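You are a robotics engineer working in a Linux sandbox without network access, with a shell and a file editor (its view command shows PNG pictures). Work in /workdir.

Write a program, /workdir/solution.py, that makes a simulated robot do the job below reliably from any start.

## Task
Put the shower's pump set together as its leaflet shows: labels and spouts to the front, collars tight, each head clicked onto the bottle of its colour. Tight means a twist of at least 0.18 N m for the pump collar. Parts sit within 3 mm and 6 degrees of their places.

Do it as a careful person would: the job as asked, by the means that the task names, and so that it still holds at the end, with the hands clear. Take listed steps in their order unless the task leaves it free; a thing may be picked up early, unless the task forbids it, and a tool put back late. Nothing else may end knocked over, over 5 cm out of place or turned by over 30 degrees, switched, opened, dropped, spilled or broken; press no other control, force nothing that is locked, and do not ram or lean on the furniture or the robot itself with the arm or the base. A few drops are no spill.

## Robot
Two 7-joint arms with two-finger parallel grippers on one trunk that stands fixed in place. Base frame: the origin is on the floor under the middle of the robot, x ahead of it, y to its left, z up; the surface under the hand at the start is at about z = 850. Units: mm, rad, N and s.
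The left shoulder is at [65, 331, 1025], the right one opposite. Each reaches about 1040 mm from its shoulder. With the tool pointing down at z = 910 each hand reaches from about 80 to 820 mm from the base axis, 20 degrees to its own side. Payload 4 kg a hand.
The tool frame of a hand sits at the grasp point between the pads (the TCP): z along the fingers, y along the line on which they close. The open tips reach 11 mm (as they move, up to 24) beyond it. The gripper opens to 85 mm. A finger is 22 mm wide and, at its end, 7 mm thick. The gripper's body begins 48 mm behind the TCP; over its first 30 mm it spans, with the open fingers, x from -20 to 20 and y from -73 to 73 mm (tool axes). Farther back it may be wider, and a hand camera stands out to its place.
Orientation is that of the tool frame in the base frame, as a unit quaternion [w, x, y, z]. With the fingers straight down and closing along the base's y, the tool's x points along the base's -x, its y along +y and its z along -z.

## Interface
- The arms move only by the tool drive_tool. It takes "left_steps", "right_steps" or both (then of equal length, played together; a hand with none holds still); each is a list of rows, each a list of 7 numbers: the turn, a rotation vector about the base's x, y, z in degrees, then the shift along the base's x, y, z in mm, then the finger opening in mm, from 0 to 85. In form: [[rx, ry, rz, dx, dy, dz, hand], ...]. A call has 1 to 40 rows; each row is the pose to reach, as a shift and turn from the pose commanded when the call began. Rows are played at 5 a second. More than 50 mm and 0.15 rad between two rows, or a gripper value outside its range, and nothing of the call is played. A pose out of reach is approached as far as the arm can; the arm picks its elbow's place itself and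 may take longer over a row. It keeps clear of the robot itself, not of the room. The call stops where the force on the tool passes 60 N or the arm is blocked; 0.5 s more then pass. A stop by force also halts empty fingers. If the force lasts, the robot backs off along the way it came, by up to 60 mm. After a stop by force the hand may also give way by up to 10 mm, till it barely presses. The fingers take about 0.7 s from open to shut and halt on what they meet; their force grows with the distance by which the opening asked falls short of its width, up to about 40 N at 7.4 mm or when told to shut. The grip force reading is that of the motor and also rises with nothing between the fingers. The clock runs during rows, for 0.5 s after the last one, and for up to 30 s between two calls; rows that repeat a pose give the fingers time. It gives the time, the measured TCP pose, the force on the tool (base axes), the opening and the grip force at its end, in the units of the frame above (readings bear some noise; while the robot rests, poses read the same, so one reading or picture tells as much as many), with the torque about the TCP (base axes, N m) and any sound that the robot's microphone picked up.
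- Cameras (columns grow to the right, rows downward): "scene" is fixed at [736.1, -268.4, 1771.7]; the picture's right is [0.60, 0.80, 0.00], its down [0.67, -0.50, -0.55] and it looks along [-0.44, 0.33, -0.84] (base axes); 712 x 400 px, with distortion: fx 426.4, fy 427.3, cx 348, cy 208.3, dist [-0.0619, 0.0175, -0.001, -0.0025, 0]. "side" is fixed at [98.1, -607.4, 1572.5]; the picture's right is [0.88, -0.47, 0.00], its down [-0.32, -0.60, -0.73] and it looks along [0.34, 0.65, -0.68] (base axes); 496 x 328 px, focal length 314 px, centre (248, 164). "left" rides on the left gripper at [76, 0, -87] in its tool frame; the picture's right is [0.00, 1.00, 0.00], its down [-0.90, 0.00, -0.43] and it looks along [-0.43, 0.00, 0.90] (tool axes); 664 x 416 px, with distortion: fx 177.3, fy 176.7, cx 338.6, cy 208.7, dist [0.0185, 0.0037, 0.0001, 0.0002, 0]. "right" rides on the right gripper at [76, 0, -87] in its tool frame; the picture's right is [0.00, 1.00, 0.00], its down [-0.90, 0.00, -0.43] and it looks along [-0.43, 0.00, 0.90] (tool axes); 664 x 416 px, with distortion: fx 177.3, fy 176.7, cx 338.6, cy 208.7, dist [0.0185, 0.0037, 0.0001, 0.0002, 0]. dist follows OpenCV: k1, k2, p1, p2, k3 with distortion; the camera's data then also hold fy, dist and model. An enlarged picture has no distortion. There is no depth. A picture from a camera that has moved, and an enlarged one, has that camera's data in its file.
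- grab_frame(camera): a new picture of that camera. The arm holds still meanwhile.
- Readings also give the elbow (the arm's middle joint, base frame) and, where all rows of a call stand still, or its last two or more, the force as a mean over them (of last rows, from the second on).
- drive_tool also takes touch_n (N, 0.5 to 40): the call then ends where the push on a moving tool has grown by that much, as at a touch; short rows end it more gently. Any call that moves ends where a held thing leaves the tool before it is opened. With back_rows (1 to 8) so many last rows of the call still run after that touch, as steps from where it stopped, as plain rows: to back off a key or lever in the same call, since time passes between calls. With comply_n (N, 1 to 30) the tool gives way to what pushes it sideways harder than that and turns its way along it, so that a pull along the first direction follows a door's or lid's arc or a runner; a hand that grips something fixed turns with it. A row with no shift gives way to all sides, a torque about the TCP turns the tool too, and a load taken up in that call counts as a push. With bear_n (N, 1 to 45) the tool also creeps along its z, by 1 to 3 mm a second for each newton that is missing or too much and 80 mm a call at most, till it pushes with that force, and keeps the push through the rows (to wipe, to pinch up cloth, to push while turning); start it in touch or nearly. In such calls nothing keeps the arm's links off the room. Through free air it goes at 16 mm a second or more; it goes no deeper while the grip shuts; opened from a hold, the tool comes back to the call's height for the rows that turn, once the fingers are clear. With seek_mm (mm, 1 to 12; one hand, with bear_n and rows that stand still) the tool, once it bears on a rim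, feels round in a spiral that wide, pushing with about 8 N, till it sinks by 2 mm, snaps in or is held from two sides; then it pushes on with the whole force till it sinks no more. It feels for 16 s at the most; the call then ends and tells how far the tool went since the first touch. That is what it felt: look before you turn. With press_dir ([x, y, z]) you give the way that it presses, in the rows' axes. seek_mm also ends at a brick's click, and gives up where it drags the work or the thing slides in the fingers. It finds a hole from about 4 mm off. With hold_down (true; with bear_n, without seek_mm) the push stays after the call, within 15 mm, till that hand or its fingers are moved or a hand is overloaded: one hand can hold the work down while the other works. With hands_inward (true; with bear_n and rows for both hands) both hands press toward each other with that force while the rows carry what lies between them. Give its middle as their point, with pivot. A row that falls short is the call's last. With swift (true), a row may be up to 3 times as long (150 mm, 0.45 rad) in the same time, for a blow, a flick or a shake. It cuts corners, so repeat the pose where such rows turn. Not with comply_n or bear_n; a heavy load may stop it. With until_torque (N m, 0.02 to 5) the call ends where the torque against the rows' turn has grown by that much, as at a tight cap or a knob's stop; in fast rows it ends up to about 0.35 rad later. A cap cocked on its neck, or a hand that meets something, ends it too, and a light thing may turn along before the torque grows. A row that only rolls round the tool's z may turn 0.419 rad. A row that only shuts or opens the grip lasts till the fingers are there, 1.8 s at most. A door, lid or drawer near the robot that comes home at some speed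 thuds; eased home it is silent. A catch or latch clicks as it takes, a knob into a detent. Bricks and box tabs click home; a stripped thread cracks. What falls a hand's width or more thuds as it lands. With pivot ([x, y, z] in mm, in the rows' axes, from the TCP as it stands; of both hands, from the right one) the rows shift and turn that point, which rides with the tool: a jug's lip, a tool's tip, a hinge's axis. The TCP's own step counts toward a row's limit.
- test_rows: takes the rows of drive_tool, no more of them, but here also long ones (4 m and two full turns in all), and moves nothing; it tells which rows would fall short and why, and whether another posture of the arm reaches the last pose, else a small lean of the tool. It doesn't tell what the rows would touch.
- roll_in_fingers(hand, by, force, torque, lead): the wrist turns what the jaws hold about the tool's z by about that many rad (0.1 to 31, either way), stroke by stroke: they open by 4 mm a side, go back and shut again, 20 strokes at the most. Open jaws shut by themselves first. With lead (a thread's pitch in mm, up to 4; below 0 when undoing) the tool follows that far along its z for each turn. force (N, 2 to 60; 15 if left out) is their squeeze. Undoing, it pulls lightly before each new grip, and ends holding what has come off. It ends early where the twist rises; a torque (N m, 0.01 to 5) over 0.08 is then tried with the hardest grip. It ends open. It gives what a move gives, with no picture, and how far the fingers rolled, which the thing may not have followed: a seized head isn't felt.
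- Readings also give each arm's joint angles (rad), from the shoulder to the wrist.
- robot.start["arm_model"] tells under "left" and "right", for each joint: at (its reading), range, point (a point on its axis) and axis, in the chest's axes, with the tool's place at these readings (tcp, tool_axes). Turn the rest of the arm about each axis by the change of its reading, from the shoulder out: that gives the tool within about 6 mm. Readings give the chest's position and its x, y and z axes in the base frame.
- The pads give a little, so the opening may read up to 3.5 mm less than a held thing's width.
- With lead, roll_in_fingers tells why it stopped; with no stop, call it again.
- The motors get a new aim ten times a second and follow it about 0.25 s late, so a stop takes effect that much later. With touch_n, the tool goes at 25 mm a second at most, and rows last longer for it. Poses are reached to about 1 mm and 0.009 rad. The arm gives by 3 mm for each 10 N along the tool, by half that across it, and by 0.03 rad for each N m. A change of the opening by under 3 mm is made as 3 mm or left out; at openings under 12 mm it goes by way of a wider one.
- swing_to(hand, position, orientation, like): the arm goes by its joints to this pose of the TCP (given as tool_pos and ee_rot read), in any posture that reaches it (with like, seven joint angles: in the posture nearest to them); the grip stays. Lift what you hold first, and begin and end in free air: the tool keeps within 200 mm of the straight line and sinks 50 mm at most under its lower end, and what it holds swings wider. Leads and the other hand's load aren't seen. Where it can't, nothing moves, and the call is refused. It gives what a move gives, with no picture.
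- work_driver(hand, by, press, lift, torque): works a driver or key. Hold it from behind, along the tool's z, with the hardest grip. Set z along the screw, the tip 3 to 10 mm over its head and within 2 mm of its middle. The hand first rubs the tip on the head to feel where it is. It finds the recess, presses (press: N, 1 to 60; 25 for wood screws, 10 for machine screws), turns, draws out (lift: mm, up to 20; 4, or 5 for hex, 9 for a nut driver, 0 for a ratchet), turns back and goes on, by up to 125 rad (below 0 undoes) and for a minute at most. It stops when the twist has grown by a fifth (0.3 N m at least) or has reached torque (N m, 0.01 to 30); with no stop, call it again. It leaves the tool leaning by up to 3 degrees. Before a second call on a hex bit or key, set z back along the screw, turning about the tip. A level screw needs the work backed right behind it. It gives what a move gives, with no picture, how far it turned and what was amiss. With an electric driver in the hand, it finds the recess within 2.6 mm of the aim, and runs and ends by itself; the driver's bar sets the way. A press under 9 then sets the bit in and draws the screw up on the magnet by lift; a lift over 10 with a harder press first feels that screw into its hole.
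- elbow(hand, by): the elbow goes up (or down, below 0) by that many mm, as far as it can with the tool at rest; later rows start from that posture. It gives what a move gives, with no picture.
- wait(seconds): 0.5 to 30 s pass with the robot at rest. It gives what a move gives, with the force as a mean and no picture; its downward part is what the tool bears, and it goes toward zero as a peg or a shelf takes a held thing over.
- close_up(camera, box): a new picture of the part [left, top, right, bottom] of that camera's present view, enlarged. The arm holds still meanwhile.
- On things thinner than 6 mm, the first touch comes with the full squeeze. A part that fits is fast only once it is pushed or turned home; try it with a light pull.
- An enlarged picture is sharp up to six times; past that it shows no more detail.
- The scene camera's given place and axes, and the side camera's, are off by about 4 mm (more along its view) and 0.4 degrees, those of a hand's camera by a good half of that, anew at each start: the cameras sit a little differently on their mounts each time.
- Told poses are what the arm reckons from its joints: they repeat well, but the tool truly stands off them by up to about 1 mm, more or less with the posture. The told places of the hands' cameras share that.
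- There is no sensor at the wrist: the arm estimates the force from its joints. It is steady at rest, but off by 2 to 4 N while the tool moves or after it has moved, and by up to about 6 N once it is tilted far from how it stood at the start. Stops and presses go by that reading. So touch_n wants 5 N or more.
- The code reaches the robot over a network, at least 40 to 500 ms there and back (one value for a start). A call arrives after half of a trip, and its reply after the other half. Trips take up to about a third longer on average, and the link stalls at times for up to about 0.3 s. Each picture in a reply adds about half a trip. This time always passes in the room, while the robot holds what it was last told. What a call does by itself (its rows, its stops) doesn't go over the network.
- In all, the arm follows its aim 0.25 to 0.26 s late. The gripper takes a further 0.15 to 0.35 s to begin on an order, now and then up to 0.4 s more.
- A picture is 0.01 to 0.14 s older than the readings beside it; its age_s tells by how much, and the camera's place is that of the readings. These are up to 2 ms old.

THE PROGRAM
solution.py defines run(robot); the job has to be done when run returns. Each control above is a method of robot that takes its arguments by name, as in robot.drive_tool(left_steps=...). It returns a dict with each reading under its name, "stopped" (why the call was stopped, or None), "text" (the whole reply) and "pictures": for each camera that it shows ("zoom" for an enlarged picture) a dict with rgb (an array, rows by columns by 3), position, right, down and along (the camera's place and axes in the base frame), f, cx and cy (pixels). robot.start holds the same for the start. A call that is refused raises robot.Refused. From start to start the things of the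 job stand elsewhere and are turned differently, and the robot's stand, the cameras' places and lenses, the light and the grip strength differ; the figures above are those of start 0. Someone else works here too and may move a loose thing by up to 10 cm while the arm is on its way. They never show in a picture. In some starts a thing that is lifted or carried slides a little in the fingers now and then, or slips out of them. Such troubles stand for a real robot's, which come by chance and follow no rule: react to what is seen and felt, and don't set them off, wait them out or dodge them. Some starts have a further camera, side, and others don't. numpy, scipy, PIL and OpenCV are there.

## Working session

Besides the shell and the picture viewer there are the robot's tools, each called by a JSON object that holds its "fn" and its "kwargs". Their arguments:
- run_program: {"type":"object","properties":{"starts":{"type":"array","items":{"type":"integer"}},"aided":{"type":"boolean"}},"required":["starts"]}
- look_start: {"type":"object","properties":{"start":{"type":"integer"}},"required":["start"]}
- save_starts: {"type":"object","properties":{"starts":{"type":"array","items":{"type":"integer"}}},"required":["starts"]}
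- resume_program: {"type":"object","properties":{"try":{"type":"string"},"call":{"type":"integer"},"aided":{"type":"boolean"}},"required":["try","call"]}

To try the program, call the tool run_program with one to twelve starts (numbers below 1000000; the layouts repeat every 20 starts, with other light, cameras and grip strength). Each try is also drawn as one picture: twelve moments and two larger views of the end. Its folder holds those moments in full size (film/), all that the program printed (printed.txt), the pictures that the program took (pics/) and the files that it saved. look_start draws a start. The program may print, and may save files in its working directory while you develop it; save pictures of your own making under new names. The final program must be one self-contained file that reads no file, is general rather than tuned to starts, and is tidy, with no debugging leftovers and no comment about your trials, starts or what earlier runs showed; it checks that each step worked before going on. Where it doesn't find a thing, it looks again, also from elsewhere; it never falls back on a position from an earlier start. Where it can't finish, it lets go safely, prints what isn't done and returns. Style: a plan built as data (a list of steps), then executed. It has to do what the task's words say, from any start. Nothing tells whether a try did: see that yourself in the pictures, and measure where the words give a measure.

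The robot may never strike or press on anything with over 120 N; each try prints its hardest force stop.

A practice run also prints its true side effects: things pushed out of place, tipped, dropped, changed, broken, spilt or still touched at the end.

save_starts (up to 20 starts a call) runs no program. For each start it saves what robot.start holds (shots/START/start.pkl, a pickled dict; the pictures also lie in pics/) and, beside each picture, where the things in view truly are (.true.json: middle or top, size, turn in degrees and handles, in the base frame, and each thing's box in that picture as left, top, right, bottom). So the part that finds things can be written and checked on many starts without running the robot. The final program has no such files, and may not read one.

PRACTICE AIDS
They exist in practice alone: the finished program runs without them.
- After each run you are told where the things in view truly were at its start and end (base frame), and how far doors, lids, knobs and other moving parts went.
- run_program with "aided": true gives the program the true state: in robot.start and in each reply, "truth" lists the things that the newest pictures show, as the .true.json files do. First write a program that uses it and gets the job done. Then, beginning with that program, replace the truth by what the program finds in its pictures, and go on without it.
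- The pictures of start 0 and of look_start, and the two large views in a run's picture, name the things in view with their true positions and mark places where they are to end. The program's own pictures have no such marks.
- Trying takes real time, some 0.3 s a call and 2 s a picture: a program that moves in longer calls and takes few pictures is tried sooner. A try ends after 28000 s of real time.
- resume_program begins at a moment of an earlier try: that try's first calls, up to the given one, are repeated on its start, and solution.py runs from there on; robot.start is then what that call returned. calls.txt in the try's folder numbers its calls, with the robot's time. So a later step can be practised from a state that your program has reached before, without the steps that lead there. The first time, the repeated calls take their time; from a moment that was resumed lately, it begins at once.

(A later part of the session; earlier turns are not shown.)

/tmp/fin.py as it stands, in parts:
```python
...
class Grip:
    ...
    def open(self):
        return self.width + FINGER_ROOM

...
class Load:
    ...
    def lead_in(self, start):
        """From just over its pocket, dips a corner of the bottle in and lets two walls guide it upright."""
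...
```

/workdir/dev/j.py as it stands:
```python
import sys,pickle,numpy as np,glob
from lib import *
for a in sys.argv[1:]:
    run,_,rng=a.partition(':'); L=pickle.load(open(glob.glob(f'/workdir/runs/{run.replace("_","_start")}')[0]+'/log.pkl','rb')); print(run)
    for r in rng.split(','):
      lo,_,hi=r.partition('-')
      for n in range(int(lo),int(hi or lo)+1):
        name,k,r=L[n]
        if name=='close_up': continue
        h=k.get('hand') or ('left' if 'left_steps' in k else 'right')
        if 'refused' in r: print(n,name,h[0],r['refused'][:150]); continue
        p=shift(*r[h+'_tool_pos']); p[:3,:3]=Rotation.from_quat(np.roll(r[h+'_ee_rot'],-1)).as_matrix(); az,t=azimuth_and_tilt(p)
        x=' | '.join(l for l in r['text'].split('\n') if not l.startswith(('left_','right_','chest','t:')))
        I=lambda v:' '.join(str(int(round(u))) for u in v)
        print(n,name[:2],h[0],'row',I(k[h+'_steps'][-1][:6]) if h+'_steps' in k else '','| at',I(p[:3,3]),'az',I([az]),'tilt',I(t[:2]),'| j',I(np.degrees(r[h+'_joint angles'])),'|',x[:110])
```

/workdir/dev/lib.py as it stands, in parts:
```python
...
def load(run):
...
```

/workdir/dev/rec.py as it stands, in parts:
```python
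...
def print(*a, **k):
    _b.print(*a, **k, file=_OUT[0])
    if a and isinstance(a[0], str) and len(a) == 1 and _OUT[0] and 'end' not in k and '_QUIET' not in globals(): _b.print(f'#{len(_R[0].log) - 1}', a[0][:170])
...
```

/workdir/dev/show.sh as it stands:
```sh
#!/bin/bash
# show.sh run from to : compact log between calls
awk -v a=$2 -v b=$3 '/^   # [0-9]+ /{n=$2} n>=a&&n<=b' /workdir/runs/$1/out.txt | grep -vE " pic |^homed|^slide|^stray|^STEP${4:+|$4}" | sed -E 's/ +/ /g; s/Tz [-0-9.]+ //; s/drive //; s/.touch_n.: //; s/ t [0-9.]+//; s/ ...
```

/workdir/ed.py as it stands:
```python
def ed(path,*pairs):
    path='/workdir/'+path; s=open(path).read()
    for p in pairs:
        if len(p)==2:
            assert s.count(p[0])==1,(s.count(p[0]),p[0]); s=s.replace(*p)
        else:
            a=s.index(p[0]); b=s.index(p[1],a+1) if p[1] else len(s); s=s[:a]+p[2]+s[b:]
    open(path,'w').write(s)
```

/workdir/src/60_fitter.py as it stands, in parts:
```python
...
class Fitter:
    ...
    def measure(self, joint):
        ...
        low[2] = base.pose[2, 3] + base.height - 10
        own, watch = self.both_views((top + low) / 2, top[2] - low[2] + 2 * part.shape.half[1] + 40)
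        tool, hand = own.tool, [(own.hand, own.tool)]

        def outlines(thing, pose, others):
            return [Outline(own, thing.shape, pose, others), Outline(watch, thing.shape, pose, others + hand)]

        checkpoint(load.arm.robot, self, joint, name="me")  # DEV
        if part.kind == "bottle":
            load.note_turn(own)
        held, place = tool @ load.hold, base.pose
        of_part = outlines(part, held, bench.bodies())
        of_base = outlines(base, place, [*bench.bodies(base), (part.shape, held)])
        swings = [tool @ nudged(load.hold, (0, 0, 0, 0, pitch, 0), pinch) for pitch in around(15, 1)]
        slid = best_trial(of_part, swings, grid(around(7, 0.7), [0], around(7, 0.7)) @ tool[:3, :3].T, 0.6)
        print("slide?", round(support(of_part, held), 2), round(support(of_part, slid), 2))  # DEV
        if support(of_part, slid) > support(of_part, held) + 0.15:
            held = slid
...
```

```bash
cd /workdir; cat > dev/bs.py <<'E'
import sys,glob,re,os
for pat in sys.argv[1:]:
  for d in sorted(glob.glob(f'/workdir/runs/{pat}_*')):
    f=d+'/out.txt'
    if not os.path.exists(f): continue
    out=[];cur=''
    for l in open(f):
        if l.startswith('PICK') and 'bottle' in l: cur='P'
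        elif l.startswith('DOWN') and 'bottle' in l:
            v=[float(x) for x in re.findall(r'-?\d+\.\d*',l)]; cur+=' d%.0f'%v[2]
        elif l.startswith('PUSH') and 'bottle' in l: cur+=' PUSH'
        elif l.startswith('INSP') and 'bottle' in l and cur:
            v=[float(x) for x in re.findall(r'-?\d+\.\d*',l)]; out.append(cur[1:]+' (%.1f %.1f)'%((v[0]**2+v[1]**2)**.5,v[5])); cur=''
    print(os.path.basename(d),'|'.join(out[:4])[:150])
E
python dev/bs.py 027 033 034 035 038 039 040 041
```

```text
027_start29  d-0 (0.5 0.0)| d-0 (1.4 0.4)| d-0 (0.8 -1.5)
027_start36  d0 (1.9 -0.3)| d0 (0.2 1.7)| d0 (0.2 -0.9)
027_start39  d-0 (0.3 0.2)| d-0 (0.5 -0.7)| d23 d1 (0.4 0.1)
033_start20  d-0 (0.9 -0.3)| d23 d23 d23 d23 d23 d23 d24 d24 d24 d23 d0 (0.7 -1.1)| d0 (0.7 0.2)
033_start23  d-0 (0.7 -0.6)| d0 (0.2 0.0)| d0 (0.5 0.3)
033_start25  d-0 (0.5 -0.5)| d-0 (0.2 -0.1)| d0 (0.9 0.2)
033_start27  d23 d23 d0 (0.6 -0.2)| d-0 (0.9 -0.0)| d-0 (0.3 -0.6)
034_start28  d23 d22 PUSH (3.8 3.8)| d-0 (0.1 -1.5)| d22 d22 d-0 (1.0 -1.3)
034_start30  d-0 (0.6 0.4)| d0 (0.5 0.2)| d0 (0.2 -1.0)
034_start31  d-0 (0.3 -0.2)| d-0 (0.2 -0.3)| d-0 (0.6 0.1)
034_start32  d-0 (0.2 0.2)| d-0 (0.4 0.5)| d0 (1.4 0.0)
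034_start33  d0 (0.7 0.2)| d23 d1 (0.8 -0.2)| d23 d23 d-0 (0.8 0.1)
035_start22  d24 d-0 (0.3 0.7)| d0 (0.3 -0.5)| d0 (0.4 -0.7)
035_start34  d-0 (0.3 0.3)| d0 (0.5 1.3)| d-0 (0.6 0.4)
035_start35  d0 (0.1 0.2)| d-0 (0.5 0.7)| d-0 (0.6 -0.6)
035_start37  d0 (0.4 -0.5)| d-0 (0.4 -0.2)| d0 (0.5 -0.8)
035_start38  d0 (0.3 -0.1)| d0 (0.4 -0.2)| d-0 (0.7 0.6)
035_start46  d0 (0.8 -1.0)| d-0 (0.1 0.9)| d0 (0.6 -1.0)
035_start48  d23 d23 d23 d23 d23 d23 d24 d24 d23 d23 d-0 (0.7 -0.2)| d23 d23 d23 d23 d23 d23 d23 d23 d23 d23 d-0 (0.2 1.0)| d23 d23 d-0 (0.4 -1.0)
035_start56  d0 (0.6 -1.2)| d-0 (0.6 0.1)| d-0 (0.6 -0.5)
035_start59  d-0 (0.6 -0.5)| d1 (0.6 -0.5)| d-0 (0.4 -0.2)
038_start41  d-0 (0.6 -0.7)| d-0 (0.5 -0.7)
038_start42  d-0 (0.8 1.1)| d22 d22 d0 (0.5 -1.7)| d-0 (0.7 -0.9)
038_start44  d0 (0.6 -0.5)| d-0 (0.7 0.4)| d0 (0.2 0.7)
038_start49  d0 (0.2 -0.1)| d0 (0.6 1.5)| d0 (1.1 -0.1)
038_start60  d0 (0.7 -0.1)| d0 (0.4 1.1)| d-0 (0.6 -0.2)
038_start63  d-0 (0.2 -1.4)| d0 (0.4 -1.2)| d1 (0.6 0.4)
038_start68  d-0 (1.7 -1.7)| d1 (0.6 -0.7)| d0 (0.8 0.0)
038_start74  d-0 (1.2 -0.0)| d-0 (1.1 -0.1)| d0 (0.5 -0.8)
039_start43  d0 (0.8 0.3)| d2 d2 PUSH (4.2 -0.9)| d0 (1.1 0.1)
039_start45  d1 (1.0 -0.2)| d0 (1.0 -0.4)| d0 (0.6 -0.4)
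039_start47  d-0 (1.0 -0.1)| d-0 (1.4 -0.1)| d0 (0.9 -0.2)
039_start50  d-0 (1.3 -0.1)| d-0 (0.7 -0.1)| d0 (0.2 0.3)
039_start57  d0 (1.2 0.2)| d-0 (1.1 -0.1)| d0 (1.6 -0.4)
039_start61  d0 (0.7 0.2)| d-0 (0.7 0.1)| (0.5 0.1)
039_start66  d0 (0.8 -0.1)| d0 (0.6 -0.0)| d-0 (0.8 0.3)
039_start79  d0 (1.2 0.0)| d0 (0.6 0.3)| d1 (0.6 0.2)
040_start101  d-0 (0.5 -0.4)| d-0 (1.3 -0.2)
040_start103  d3 d3 PUSH (0.5 0.4)| d0 (1.2 0.0)| d-0 (0.6 -0.2)
040_start105  d0 (1.3 -0.3)| d0 (0.8 0.1)| d0 (0.8 -0.2)
040_start107  d0 (0.9 -0.1)| d-0 (1.3 0.1)| d0 (1.1 -0.3)
040_start110  d-0 (1.4 -0.1)| d-0 (0.3 -0.5)| d0 (1.1 0.8)
040_start114  d-0 (0.8 -0.1)| d-0 (1.1 0.0)| d-0 (1.1 0.0)
040_start117  d0 (0.8 0.0)| d6 d6 PUSH (4.2 0.5)| d0 (1.3 -0.5)
040_start119  d0 (1.2 0.2)| d-0 (0.3 0.9)| d-0 (1.1 0.2)
041_start121  d0 (1.0 0.2)| d0 (0.7 -0.2)
041_start123  d0 (0.8 0.2)| d0 (0.5 0.0)| d0 (0.8 0.1)
041_start124  d-0 (0.9 -0.5)| d-0 (0.9 -0.4)| d0 (1.1 0.1)
041_start127  d10 d10 PUSH (5.9 -3.3)| d0 (0.4 0.8)| d0 (0.2 -0.1)
041_start128  d0 (0.7 -0.3)| d0 (0.4 0.3)| d-0 (1.2 0.4)
041_start132  d-0 (1.0 0.5)| d0 (0.6 -0.1)| d1 (1.6 -0.2)
041_start135  d0 (0.9 0.0)| d-0 (1.4 0.3)
041_start137  d-0 (0.9 0.4)| d1 (0.8 -0.2)| d-1 (1.1 -0.2)
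```

```bash
cd /workdir; python - <<'E'
from ed import ed
ed('src/60_fitter.py',('''            if part.kind == "bottle":
                load.lead_in(start)''','''            if part.kind == "bottle" and load.setbacks:
                load.lead_in(start)'''))
E
dev/show.sh 041_start121 140 235 "^label|TRUTH" | cut -c1-170 | grep -v '^ # .* [lr] \[.*op 85' | head -80
```

```text
 # 140 l [460.1, 195.3, 893.1] F [0.1, -0.7, 0.8] op 24.1 24.9  
 # 141 l [472.2, 194.9, 936.3] F [0.1, 0.2, 0.4] op 24.1 23.6  
 # 142 l [472.1, 195.0, 936.1] F [0.3, 0.1, -0.1] op 24.1 23.6  
 # 143 l [471.6, 195.2, 1024.5] F [-1.6, -0.3, -0.6] op 24.1 24.3  
 # 144 l [472.3, 195.0, 1031.6] F [-0.6, -0.1, 0.0] op 24.1 24.1  
 # 145 l [416.0, 392.7, 1023.5] F [-0.4, 0.1, 0.1] op 24.1 24.2  
 # 146 l [415.9, 392.9, 942.8] F [-1.1, 0.2, 0.9] op 24.1 23.9  
 # 147 l {6} [416.1, 393.3, 898.2] F [0.6, 0.1, 1.0] op 24.1 24.1  
 # 148 l [416.1, 393.3, 898.2] F [0.4, 0.1, 0.8] op 34.6 0.1  
 # 149 l [415.6, 392.7, 943.6] F [0.8, -0.2, -1.1] op 34.6 0.1  
Could not yet trial the blue bottle: the blue bottle cannot be passed to the other hand.
 # 150 l [415.6, 393.1, 1069.5] F [-0.6, 0.1, -0.3] op 34.6 0.2  
SEEN blue bottle [411.98 339.02 881.15] 0.92
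EXAM blue bottle [411.72 282.1 880.57] lean [-90. 0.15] yaw 89.9 1.01
FOUND blue bottle [411.72 282.1 880.57] lean [-90. 0.15] yaw 89.9
grasp left 2.0 65 [-12.25 0. 65. ] lean [ -0. -90.] yaw 33.7
 # 171 l [411.7, 347.2, 1031.5] F [-0.5, 0.2, 1.0] op 62.4 0.0  
 # 172 l [412.3, 347.1, 978.2] F [-0.2, 0.4, 0.5] op 62.4 0.1  
 # 173 l {8} [411.7, 347.3, 932.6] F [-0.8, 1.2, 1.6] op 62.4 0.0  
PICK blue bottle [411.84 282.47 880.49] lean [-89.95 0.11] yaw 85.2 moved [ 0.12 0.37 -0.08] 0.81
 # 175 l {8} [411.8, 347.5, 892.7] F [-0.9, 1.5, 1.8] op 62.4 0.1  
 # 176 l [411.9, 347.5, 893.0] F [-1.1, 1.5, 1.7] op 52.1 19.5  
 # 177 l [411.9, 347.2, 938.2] F [-0.9, 0.1, 0.0] op 52.1 19.2  
pass 1.2 [ -0. -0. 124.56] lean [ 0. -0.] yaw 108.0 [ 430. 45.96 1133.76] lean [45. 0.] yaw -90.0 [real 1092 cpu 244]
 # 178 l [411.9, 347.6, 1133.4] F [-0.4, -0.7, 0.1] op 52.1 19.3  
 # 180 l [422.0, 208.5, 1198.6] F [-1.2, 0.8, 0.7] op 52.1 19.5  
 # 181 l [430.4, 78.8, 1259.8] F [-1.8, -0.6, 2.0] op 52.1 19.3  
 # 182 r [430.1, -112.7, 1292.5] F [0.3, -0.6, -0.6] op 34.0 0.0  
 # 183 l [429.7, 8.4, 1188.1] F [-3.0, -1.5, 1.6] op 52.1 19.9  
 # 186 r {8} [429.5, -42.2, 1221.3] F [0.3, -0.7, -0.4] op 34.0 0.1  
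 # 187 r [429.3, -41.9, 1221.6] F [-0.2, 0.6, 1.2] op 24.8 24.1  
 # 188 l [430.0, 8.6, 1188.2] F [-3.0, -1.2, 2.0] op 62.0 0.0  
 # 189 l [429.9, 79.7, 1259.4] F [-2.2, 1.4, 1.5] op 62.0 0.1  
 # 190 r [429.7, -84.8, 1264.1] F [1.1, 0.6, -0.6] op 24.8 23.4  
 # 191 l [319.2, 392.6, 1079.8] F [-1.1, 1.1, 3.2] op 62.0 0.1  
 # 192 l [319.0, 490.6, 1079.0] F [0.0, 0.7, 0.4] op 62.0 0.0  
 # 193 r [284.9, 237.9, 1130.1] F [-0.4, 0.1, 0.3] op 24.8 23.5  
 # 194 r [290.2, 249.1, 1024.5] F [-0.9, 0.5, 1.4] op 24.8 23.5  
 # 195 r {6} [290.4, 249.4, 995.5] F [-0.4, -0.8, 1.8] op 24.8 24.0   24 : touch
 # 196 r [290.4, 249.4, 995.0] F [-0.2, -0.7, 1.6] op 34.0 0.0  
 # 197 r [290.6, 250.2, 1040.3] F [0.5, -0.1, -0.5] op 34.0 0.0  
Could not yet trial the blue bottle: the blue bottle had to be stood up.
 # 198 r [290.8, 250.2, 1079.3] F [-0.3, 1.5, 0.9] op 34.0 0.1  
 # 199 r [318.8, -247.2, 1079.1] F [-1.0, 0.3, 0.1] op 34.0 0.0  
 # 200 l [345.4, 89.5, 1161.4] F [-0.5, 0.3, 1.2] op 84.8 0.2  
 # 206 swing l [345.7, 406.8, 1161.7] F [-1.2, 2.3, 0.7] op 84.8 0.0  
SEEN blue bottle [306.29 173.76 893.5 ] 0.98
 # 212 l [336.9, 172.5, 1091.8] F [-1.2, 1.3, 1.2] op 84.8 0.0  
 # 215 l [199.7, 276.6, 1057.4] F [-0.2, 1.7, 3.0] op 84.8 0.0  
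 # 219 l [200.4, 68.3, 1057.3] F [0.0, 1.0, 1.2] op 84.8 0.0  
EXAM blue bottle [288.46 227.36 888.68] lean [80.96 26.68] yaw 19.3 0.95
FOUND blue bottle [288.46 227.36 888.68] lean [80.96 26.68] yaw 19.3
grasp left 1.4 45 [ 0. 12.25 45. ] lean [-90. 0.] yaw -26.6
 # 221 l [199.7, 68.6, 1091.9] F [-0.5, 0.2, 0.3] op 84.8 0.1  
 # 222 swing l [289.9, 185.1, 1091.9] F [0.8, 0.3, 1.6] op 84.8 0.0  
 # 223 l [290.8, 185.1, 1091.4] F [1.0, 0.5, 2.3] op 62.0 0.1  
 # 224 l [290.6, 185.7, 987.5] F [0.8, 1.5, 0.0] op 62.0 0.0  
 # 225 l {8} [290.7, 185.5, 943.1] F [-0.3, 0.6, 0.9] op 62.0 0.2  
PICK blue bottle [288.82 228.67 888.72] lean [81.25 26.06] yaw 18.8 moved [0.36 1.3 0.04] 0.82
 # 227 l {8} [300.2, 186.3, 903.9] F [1.0, 1.5, 1.7] op 62.0 0.0  
 # 228 l [300.2, 186.2, 904.1] F [0.9, 1.4, 1.8] op 52.1 20.2  
 # 229 l [289.3, 185.7, 948.0] F [0.0, 0.9, -1.7] op 52.1 20.5  
pass 1.2 [ -0. 0. 124.56] lean [-0. -0.] yaw 72.0 [ 370. 31.82 1147.9 ] lean [45. 0.] yaw 0.0 [real 1569 cpu 362]
 # 230 l [289.9, 186.4, 1147.9] F [-0.4, 0.4, 0.7] op 52.1 20.3  
 # 231 r [319.3, -247.1, 1148.1] F [0.7, -0.9, 0.6] op 34.0 0.1  
 # 232 l [370.1, 79.0, 1259.3] F [-1.5, 0.8, 1.0] op 52.1 19.7  
 # 233 r [369.8, -127.0, 1306.3] F [2.0, 0.3, -1.2] op 33.7 0.2  
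 # 234 l [370.2, 8.2, 1187.8] F [-1.8, -0.2, 1.1] op 52.1 20.0  
```

```bash
cd /workdir; for s in 121 127 135 123 132 128; do echo "== $s"; grep -B4 "had to be stood up" runs/041_start$s/out.txt | grep -E '\{6\}' | cut -c1-130; grep -A40 "had to be stood up" runs/041_start$s/out.txt | grep FOUND | cut -c1-100; grep -m1 "PICK blue" runs/041_start$s/out.txt | cut -c1-70; grep -m1 "fixture tray" runs/041_start$s/out.txt; done
```

```text
== 121
FOUND blue bottle [288.46 227.36 888.68] lean [80.96 26.68] yaw 19.3
FOUND blue bottle [295.78 224.3  884.14] lean [77.33 27.03] yaw -21.2
FOUND blue bottle [286.34 226.9  888.54] lean [84.66 18.94] yaw -166.7
PICK blue bottle [415.18 255.06 854.63] lean [-0.13 -0.29] yaw -163.7 
fixture tray [351.42 339.82 849.72] lean [0. 0.] yaw -0.3 0.64 1
== 127
FOUND blue bottle [286.35 215.36 885.46] lean [88.26 36.  ] yaw -158.0
FOUND blue bottle [286.61 217.96 884.9 ] lean [93.67 11.9 ] yaw -125.0
FOUND blue bottle [283.23 214.82 883.95] lean [93.43 10.69] yaw -122.6
PICK blue bottle [432.03 254.59 854.98] lean [-0.22 -0.2 ] yaw -89.7 m
fixture tray [350.91 340.07 849.86] lean [0. 0.] yaw 0.1 0.64 1
== 135
FOUND blue bottle [339.05 216.68 885.04] lean [ 87.09 -37.66] yaw -87.1
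FOUND blue bottle [331.38 218.89 884.83] lean [ 91.3  -26.58] yaw 86.3
PICK blue bottle [470.78 261.32 854.84] lean [ 0.16 -0.19] yaw 80.1 mo
fixture tray [401.51 339.82 849.91] lean [0. 0.] yaw -0.1 0.63 1
== 123
FOUND blue bottle [382.68 295.68 869.22] lean [33.26  4.17] yaw -81.8
PICK blue bottle [531.31 304.21 854.71] lean [-0.09 -0.03] yaw -89.9 m
fixture tray [450.26 390.8  849.73] lean [0. 0.] yaw 0.1 0.61 1
== 132
FOUND blue bottle [458.59 160.79 854.87] lean [ 0.04 -0.06] yaw 89.1
PICK blue bottle [479.42 166.3  854.77] lean [ 0.1  -0.02] yaw -89.7 m
fixture tray [399.31 251.09 849.81] lean [0. 0.] yaw 0.4 0.6 1
== 128
PICK blue bottle [482.32 203.37 854.73] lean [-0.03 -0.15] yaw -90.1 m
fixture tray [402.47 287.33 849.73] lean [0. 0.] yaw -0.0 0.56 8
```

```bash
cd /workdir; dev/show.sh 041_start128 135 330 | cut -c1-150 | grep -v '^ # .* [lr] \[.*op 8[45]' | grep -E -v '^ # [0-9]+ [lr] \[.*[0-9]  $|^turned|^MEAS' | head -70
```

```text
 # 136 l [371.3, 76.4, 1130.8] F [1.7, 0.8, -0.6] op 31.9 0.1  heard: thud
DROP blue bottle 0.48 [ 371.33 76.12 1006.33] lean [-0.18 0.04] yaw 161.3
Could not yet trial the blue bottle: FORCED DROP.
SEEN blue bottle [460.97 132.56 882.34] 1.13
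EXAM blue bottle [454.83 76.71 875.71] lean [-83.75 9.33] yaw 89.4 1.12
TRUTH (array([461., 134., 882.]), 84) err (array([ 0.08, -1.17, -0.62]), 84)
FOUND blue bottle [454.83 76.71 875.71] lean [-83.75 9.33] yaw 89.4
grasp left 1.0 45 [-12.09 0. 46.97] lean [ -0. -80.73] yaw 0.0
 # 162 l {8} [460.6, 124.4, 932.0] F [2.1, 0.5, 1.2] op 62.3 0.1  
PICK blue bottle [454.83 76.64 875.97] lean [-83.93 9.67] yaw 88.8 moved [ 0. -0.08 0.27] 0.87
 # 164 l {8} [460.5, 122.4, 892.5] F [1.4, -0.2, 1.2] op 62.3 0.0  
pass 1.3 [ -0. -0. 124.56] lean [ 0. -0.] yaw 180.0 [ 370. 31.82 1147.91] lean [45. 0.] yaw -90.0 [real 890 cpu 264]
 # 175 r {8} [370.1, -57.0, 1236.2] F [-1.5, 0.0, 0.2] op 33.9 0.1  
 # 183 r [434.1, 192.5, 1086.4] F [-0.6, 0.9, 2.9] op 23.5 18.3  stops so far: 1, the hardest at 72 N |  6 : the force on the tool passed its limit at
 # 184 r [434.4, 192.6, 1086.4] F [-0.5, 0.9, 3.1] op 23.5 18.1  stops so far: 1, the hardest at 72 N
 # 185 r [427.0, 182.8, 1128.4] F [0.9, -0.1, -0.3] op 23.5 18.2  stops so far: 1, the hardest at 72 N
Could not yet trial the blue bottle: the right arm was stopped:  6 : the force on the tool passed its limit at 72 N (the readings are from after the s
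 # 186 r [297.5, -7.8, 1130.1] F [-0.2, -0.4, 0.0] op 23.5 18.2  stops so far: 1, the hardest at 72 N
RESULT blue bottle calls 50 (array([-4.76, 2. , -0.03]), 8)
 # 188 r [297.3, -7.4, 1131.3] F [-0.5, 0.0, 0.2] op 23.5 18.3  stops so far: 1, the hardest at 72 N
 # 189 l [327.7, 310.9, 1079.7] F [0.8, 1.6, -0.8] op 62.1 0.0  stops so far: 1, the hardest at 72 N
 # 192 r [294.0, -6.8, 1131.7] F [0.8, -0.1, 0.8] op 23.5 17.9  stops so far: 1, the hardest at 72 N
 # 193 r {8} [293.9, -7.2, 1021.6] F [0.4, 0.1, 2.2] op 23.5 17.8  stops so far: 1, the hardest at 72 N
 # 196 r [294.0, -7.1, 1022.8] F [0.8, -0.3, 0.7] op 23.5 18.1  stops so far: 1, the hardest at 72 N
 # 197 r [294.1, -7.2, 1021.6] F [-0.9, -0.1, 1.9] op 23.5 18.6  stops so far: 1, the hardest at 72 N
 # 198 r {10} [294.0, -7.1, 1011.7] F [-1.9, -1.0, 0.9] op 23.5 17.8  stops so far: 1, the hardest at 72 N
 # 199 r {6} [294.9, -7.2, 996.3] F [-0.6, -0.6, 0.6] op 23.5 18.0  stops so far: 1, the hardest at 72 N
DOWN blue bottle [ 1.47 -0.14 -0.07]
 # 200 r [294.9, -7.2, 996.3] F [-0.5, -0.5, 1.1] op 33.9 0.0  stops so far: 1, the hardest at 72 N
 # 201 r [294.4, -7.3, 1041.3] F [0.4, 1.4, 1.0] op 33.9 0.1  stops so far: 1, the hardest at 72 N
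INSP blue bottle [-0.89 -0.84 0.14] lean [0.19 0.29] yaw 0.4 0.85
grasp left 4.2 109.1 [ 0. 0. 123.64] lean [-0. 0.] yaw 0.0
 # 204 r [294.1, -7.2, 1079.8] F [-0.2, 0.8, 1.1] op 33.9 0.1  stops so far: 1, the hardest at 72 N
 # 205 r [327.5, -329.2, 1079.3] F [-0.4, 0.5, 0.1] op 33.9 0.1  stops so far: 1, the hardest at 72 N
 # 206 l [401.3, 257.9, 1063.5] F [2.2, 2.1, -0.7] op 33.9 0.1  stops so far: 1, the hardest at 72 N
 # 207 l {8} [401.3, 257.7, 1018.2] F [1.0, -0.5, 2.0] op 33.9 0.0  stops so far: 1, the hardest at 72 N
PICK barrel [400.44 261.41 854.72] lean [-0.11 -0.07] yaw -2.2 moved [ 0.73 0.08 -0. ] 0.82
 # 209 l {8} [400.6, 261.3, 978.4] F [0.2, 1.0, 0.1] op 33.9 0.0  stops so far: 1, the hardest at 72 N
 # 210 l [400.7, 261.3, 978.3] F [0.2, 1.2, 0.1] op 24.1 17.6  stops so far: 1, the hardest at 72 N
 # 211 l [400.7, 261.1, 1023.8] F [1.9, 0.9, -0.7] op 24.1 18.1  stops so far: 1, the hardest at 72 N
 # 212 l [400.7, 261.2, 1130.2] F [1.3, -0.4, -0.2] op 24.1 17.9  stops so far: 1, the hardest at 72 N
 # 213 l [442.7, -55.2, 1129.8] F [1.4, 1.0, -0.4] op 24.1 17.9  stops so far: 1, the hardest at 72 N
 # 216 l {8} [443.4, -55.8, 1048.7] F [1.2, 0.5, 2.7] op 24.1 18.0  stops so far: 1, the hardest at 72 N
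 # 219 l [443.8, -55.6, 1047.4] F [0.7, 0.3, 0.3] op 24.1 18.0  stops so far: 1, the hardest at 72 N
 # 220 l [443.6, -55.5, 1046.5] F [0.1, -0.8, 0.6] op 24.1 18.5  stops so far: 1, the hardest at 72 N
 # 221 l [443.3, -55.4, 1047.5] F [1.0, 0.8, 0.1] op 24.1 17.4  stops so far: 1, the hardest at 72 N
 # 222 l {6} [443.0, -56.1, 1007.3] F [1.8, -0.6, 0.5] op 24.1 18.3  stops so far: 1, the hardest at 72 N
DOWN barrel [-0.44 -0.66 -0.33]
 # 223 l [443.0, -56.1, 1007.3] F [1.9, -0.5, 0.5] op 33.9 0.1  stops so far: 1, the hardest at 72 N
 # 224 l [442.8, -55.5, 1053.0] F [1.3, 0.0, -2.0] op 33.9 0.1  stops so far: 1, the hardest at 72 N
INSP barrel [-0.36 -1.29 -0.13] lean [-0.53 -0.04] yaw 0.0 0.77
grasp left 4.1 109.1 [ 0. 0. 123.64] lean [-0. 0.] yaw 0.0
 # 227 l [403.3, 325.1, 1063.1] F [2.6, -0.7, -0.1] op 33.9 0.1  stops so far: 1, the hardest at 72 N
 # 228 l {8} [403.5, 325.0, 1018.2] F [0.9, -1.1, 0.7] op 33.9 0.1  stops so far: 1, the hardest at 72 N
PICK barrel [400.63 323.77 854.71] lean [-0.45 1.14] yaw 1.8 moved [ 0.45 -0.02 0.01] 0.83
 # 230 l {8} [403.6, 324.4, 978.5] F [1.7, 1.4, 1.0] op 33.9 0.0  stops so far: 1, the hardest at 72 N
 # 231 l [403.6, 324.4, 978.4] F [1.6, 1.3, 1.0] op 24.1 18.0  stops so far: 1, the hardest at 72 N
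 # 232 l [403.8, 324.8, 1023.3] F [1.5, 0.1, -1.0] op 24.1 18.0  stops so far: 1, the hardest at 72 N
 # 233 l [404.3, 325.1, 1133.1] F [0.8, 1.2, -1.1] op 24.1 18.0  stops so far: 1, the hardest at 72 N
 # 234 l [371.0, -31.3, 1132.6] F [2.0, 0.9, 0.5] op 24.1 17.9  stops so far: 1, the hardest at 72 N
 # 237 l {8} [370.8, -30.9, 1048.6] F [1.6, 0.0, 0.8] op 24.1 18.2  stops so far: 1, the hardest at 72 N
 # 240 l [370.8, -31.1, 1047.6] F [2.0, -0.1, 0.9] op 24.1 17.4  stops so far: 1, the hardest at 72 N
 # 241 l [370.8, -31.1, 1046.4] F [1.2, 0.9, 1.8] op 24.1 17.9  stops so far: 1, the hardest at 72 N
 # 242 l [369.8, -31.4, 1047.7] F [2.1, -0.4, 0.8] op 24.1 18.2  stops so far: 1, the hardest at 72 N
 # 243 l [369.5, -30.8, 1046.4] F [-0.2, 0.1, 0.6] op 24.1 17.9  stops so far: 1, the hardest at 72 N
 # 244 l {6} [369.9, -30.7, 1007.4] F [0.7, 0.1, 0.4] op 24.1 18.0  stops so far: 1, the hardest at 72 N
DOWN barrel [ 0.21 0.48 -0.3 ]
 # 245 l [370.0, -30.6, 1007.5] F [1.7, 1.1, 0.6] op 34.5 0.0  stops so far: 1, the hardest at 72 N
 # 246 l [369.7, -30.6, 1052.6] F [0.5, -0.2, -1.2] op 34.5 0.0  stops so far: 1, the hardest at 72 N
INSP barrel [ 0.22 -0.4 0.25] lean [-0.31 -0.15] yaw 0.0 0.81
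```

```bash
cd /workdir/dev; sed -i 's/stops so far: [0-9]*, the hardest at [0-9]* N//' /dev/null; cat show.sh; python j.py 041_128:177-183 | cut -c1-110; cat > /tmp/a.py <<'E'
import pickle,glob,re,numpy as np
for d in sorted(glob.glob('/workdir/runs/041_*')):
    L=pickle.load(open(d+'/log.pkl','rb')); R={}
    for n,(name,k,r) in enumerate(L):
        R.update(r); s=str(r.get('stopped'))
        if 'limit' in s or 'block' in s:
            h=k.get('hand') or ('left' if 'left_steps' in k else 'right')
            I=lambda v:' '.join(str(int(u)) for u in v)
            print(d[-3:],n,name[:2],h[0],'L',I(R['left_tool_pos']),'el',I(R['left_elbow']),'R',I(R['right_tool_pos']),'el',I(R['right_elbow']),'|',re.sub(r'\(the readings.*?\)','',s)[15:190])
E
python /tmp/a.py
```

```text
#!/bin/bash
# show.sh run from to : compact log between calls
awk -v a=$2 -v b=$3 '/^   # [0-9]+ /{n=$2} n>=a&&n<=b' /workdir/runs/$1/out.txt | grep -vE " pic |^homed|^slide|^stray|^STEP${4:+|$4}" | sed -E 's/ +/ /g; s/Tz [-0-9.]+ //; s/drive //; s/.touch_n.: //; s/ t [0-9.]+//; s/j7 [-0-9.]+//; s/; the commanded.*//; s/stopped in row//; s/\((left|right) hand\)//' | cut -c1-150
041_128
177 dr l row 0 0 0 0 0 0 | at 370 7 1190 az -90 tilt -36 0 | j 25 3 1 87 -34 75 70 | left joints allow a turn 
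178 dr l row 0 0 0 0 59 81 | at 370 66 1271 az -90 tilt -36 0 | j 19 2 5 74 -35 93 70 | left joints allow a tu
179 dr r row 0 0 0 0 -42 43 | at 370 -99 1279 az 90 tilt 45 0 | j -5 0 -7 80 -45 95 82 | right joints allow a 
180 dr l row -3 55 71 -42 246 -191 | at 328 312 1079 az 0 tilt -40 0 | j -7 5 29 110 -33 93 43 | left joints a
181 dr l row 0 0 0 0 126 0 | at 328 437 1080 az 0 tilt -40 0 | j -19 18 40 96 -30 106 62 | left joints allow a
182 dr r row -25 36 -83 51 280 -149 | at 420 181 1129 az 0 tilt 7 -6 | j 53 41 -6 32 5 98 -56 | right joints a
183 dr r row -7 5 0 11 16 -105 | at 434 192 1086 az 0 tilt 3 -2 | j 53 50 -6 21 5 105 -56 | right joints allow
123 946 dr l L 399 -144 1042 el 265 106 1316 R 388 -227 1071 el 122 -317 1440 | 2 (left hand): the arm was blocked (hand on the other arm); the commanded pose is now the measured one
123 948 dr l L 384 -188 1030 el 254 92 1312 R 370 -268 1065 el 121 -321 1441 | 5 (left hand): the arm was blocked (hand on the other arm); the commanded pose is now the measured one
123 952 dr l L 386 -209 1041 el 252 83 1307 R 373 -285 1075 el 129 -324 1440 | 3 (left hand): the arm was blocked (hand on the other arm); the commanded pose is now the measured one
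128 183 dr r L 327 437 1079 el 183 379 1424 R 434 192 1086 el 257 -72 1292 | 6 (right hand): the force on the tool passed its limit at 72 N ; the commanded pose is now the measured one
128 707 dr l L 369 -275 1065 el 178 53 1318 R 329 -346 1082 el 112 -362 1441 | 2 (left hand): the arm was blocked (hand on the other arm); the commanded pose is now the measured one
137 669 dr l L 442 -238 1055 el 239 96 1324 R 481 -228 1075 el 186 -427 1414 | 14 (left hand): the arm was blocked (hand on the other arm); the commanded pose is now the measured one
137 1268 dr r L 482 587 1080 el 227 560 1334 R 435 307 962 el 241 -37 1267 | 3 (right hand): the arm was blocked (hand on something outside); the commanded pose is now the measured one
137 1273 dr r L 482 587 1080 el 227 560 1334 R 434 308 962 el 239 -35 1266 | 3 (right hand): the arm was blocked (hand on something outside); the commanded pose is now the measured one
137 1278 dr r L 482 587 1080 el 227 560 1334 R 433 308 962 el 239 -36 1265 | 3 (right hand): the arm was blocked (hand on something outside); the commanded pose is now the measured onesed: couldn't edit /dev/null: not a regular file
```

```bash
cd /workdir; sed -i 's#s/ +/ /g; #s/ +/ /g; s/stops so far: [0-9]+, the hardest at [0-9]+ N//; #' dev/show.sh; dev/show.sh 041_start137 1252 1275 "TRUTH|SEEN" | cut -c1-150 | head -40; cd dev; python j.py 041_137:1262-1270 | cut -c1-100
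```

```text
 # 1252 l [311.3, 76.0, 1069.9] F [1.5, -2.0, -2.5] op 85.1 0.1  stops so far: 1
 # 1253 l [422.4, 32.1, 1080.4] F [-0.7, -1.6, 0.1] op 85.1 0.0  stops so far: 1
EXAM funnel [462.53 159.8 855.02] lean [ 64.38 -30.73] yaw -0.2 1.05
FOUND funnel [462.53 159.8 855.02] lean [ 64.38 -30.73] yaw -0.2
grasp right 23.2 51 [ 6.21 12.74 60.27] lean [-51.09 24.89] yaw 64.0
 # 1255 l [482.9, 442.9, 1079.7] F [0.9, -0.9, 1.7] op 85.1 0.0  stops so far: 1
 # 1256 r [413.2, 111.9, 1034.7] F [-2.1, 1.0, -0.6] op 51.7 0.1  stops so far: 1
 # 1257 r [413.6, 111.3, 965.1] F [-1.4, 1.0, -0.9] op 51.7 0.1  stops so far: 1
 # 1258 r {8} [413.5, 112.1, 920.8] F [-1.4, 1.6, 0.2] op 51.7 0.1  stops so far: 1
PICK funnel [462.88 161.05 855.05] lean [ 64.31 -31.05] yaw -0.5 moved [0.36 1.25 0.03] 0.85
 # 1260 r {8} [433.8, 116.9, 885.9] F [-1.3, 1.7, 1.0] op 51.7 0.0  stops so far: 1
 # 1261 r [433.5, 116.6, 885.8] F [-0.8, 1.6, 1.4] op 41.6 29.1  stops so far: 1
 # 1262 r [411.1, 112.8, 925.1] F [-1.0, 0.5, 0.1] op 41.6 29.2  stops so far: 1
 # 1263 r [411.1, 112.9, 925.0] F [-1.3, 0.4, 0.1] op 41.6 29.7  stops so far: 1
 # 1264 r [410.9, 112.7, 1041.3] F [-2.0, 1.4, -0.1] op 41.6 29.2  stops so far: 1
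 # 1265 l [482.2, 587.3, 1080.5] F [3.3, -5.0, 1.4] op 85.1 0.0  stops so far: 1
 # 1266 r [434.6, 302.9, 1040.3] F [-1.4, 1.4, -0.2] op 41.6 29.1  stops so far: 1
 # 1267 r [435.9, 305.4, 961.9] F [-1.3, -1.5, 29.0] op 41.6 28.9  stops so far: 1
 # 1268 r [435.7, 307.1, 962.9] F [-2.3, 1.0, 3.0] op 41.6 29.4  stops so far: 2 |  3 : the arm was blocked (hand on something outside)
Could not yet trial the funnel: the right arm was stopped:  3 : the arm was blocked (hand on something outside)
 # 1269 r [436.4, 306.8, 963.0] F [-2.2, 0.2, 2.7] op 41.6 29.3  stops so far: 2
 # 1270 r [436.1, 307.2, 1037.8] F [-0.6, 0.5, -0.5] op 41.6 30.0  stops so far: 2
 # 1271 r [435.2, 303.6, 1039.4] F [-1.1, 1.0, 0.0] op 41.6 29.5  stops so far: 2
 # 1272 r [436.3, 304.8, 961.6] F [-1.0, -1.3, 27.6] op 41.6 28.7  stops so far: 2
 # 1273 r [434.9, 308.3, 962.8] F [-1.8, 0.4, 3.6] op 41.6 29.7  stops so far: 3 |  3 : the arm was blocked (hand on something outside)
Could not yet trial the funnel: the right arm was stopped:  3 : the arm was blocked (hand on something outside)
 # 1274 r [435.9, 307.8, 962.8] F [-2.3, 0.8, 2.7] op 41.6 28.8  stops so far: 3
 # 1275 r [435.0, 307.6, 1037.3] F [-0.8, 0.1, -0.2] op 41.6 29.8  stops so far: 3
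041_137
1262 dr r row 0 0 0 -23 -4 39 | at 411 113 925 az 78 tilt 4 -30 | j 45 34 -30 96 58 52 -28 | right j
1263 dr r row 0 0 0 0 0 0 | at 411 113 925 az 78 tilt 4 -30 | j 45 35 -30 96 58 52 -29 | right joint
1264 dr r row 0 0 0 0 0 116 | at 411 113 1041 az 78 tilt 5 -30 | j 42 28 -36 85 48 65 -14 | right jo
1265 dr l row 3 -5 0 0 145 0 | at 482 587 1080 az -2 tilt -37 -4 | j -53 43 -12 49 -23 110 41 | left
1266 dr r row 0 0 0 24 190 0 | at 435 303 1040 az 78 tilt 4 -30 | j 63 55 -29 32 52 86 0 | right joi
1267 dr r row 0 0 0 0 0 -105 | at 436 305 962 az 77 tilt 6 -29 | j 59 56 -31 46 54 73 -10 | right jo
1268 dr r row -2 -1 0 -1 -2 -26 | at 436 307 963 az 77 tilt 7 -29 | j 59 55 -30 47 53 73 -10 | right
1269 dr r row 0 0 0 0 0 0 | at 436 307 963 az 77 tilt 7 -29 | j 59 55 -30 47 53 73 -10 | right joint
1270 dr r row 0 0 0 0 0 76 | at 436 307 1038 az 77 tilt 7 -29 | j 62 54 -30 34 51 82 -1 | right join
```

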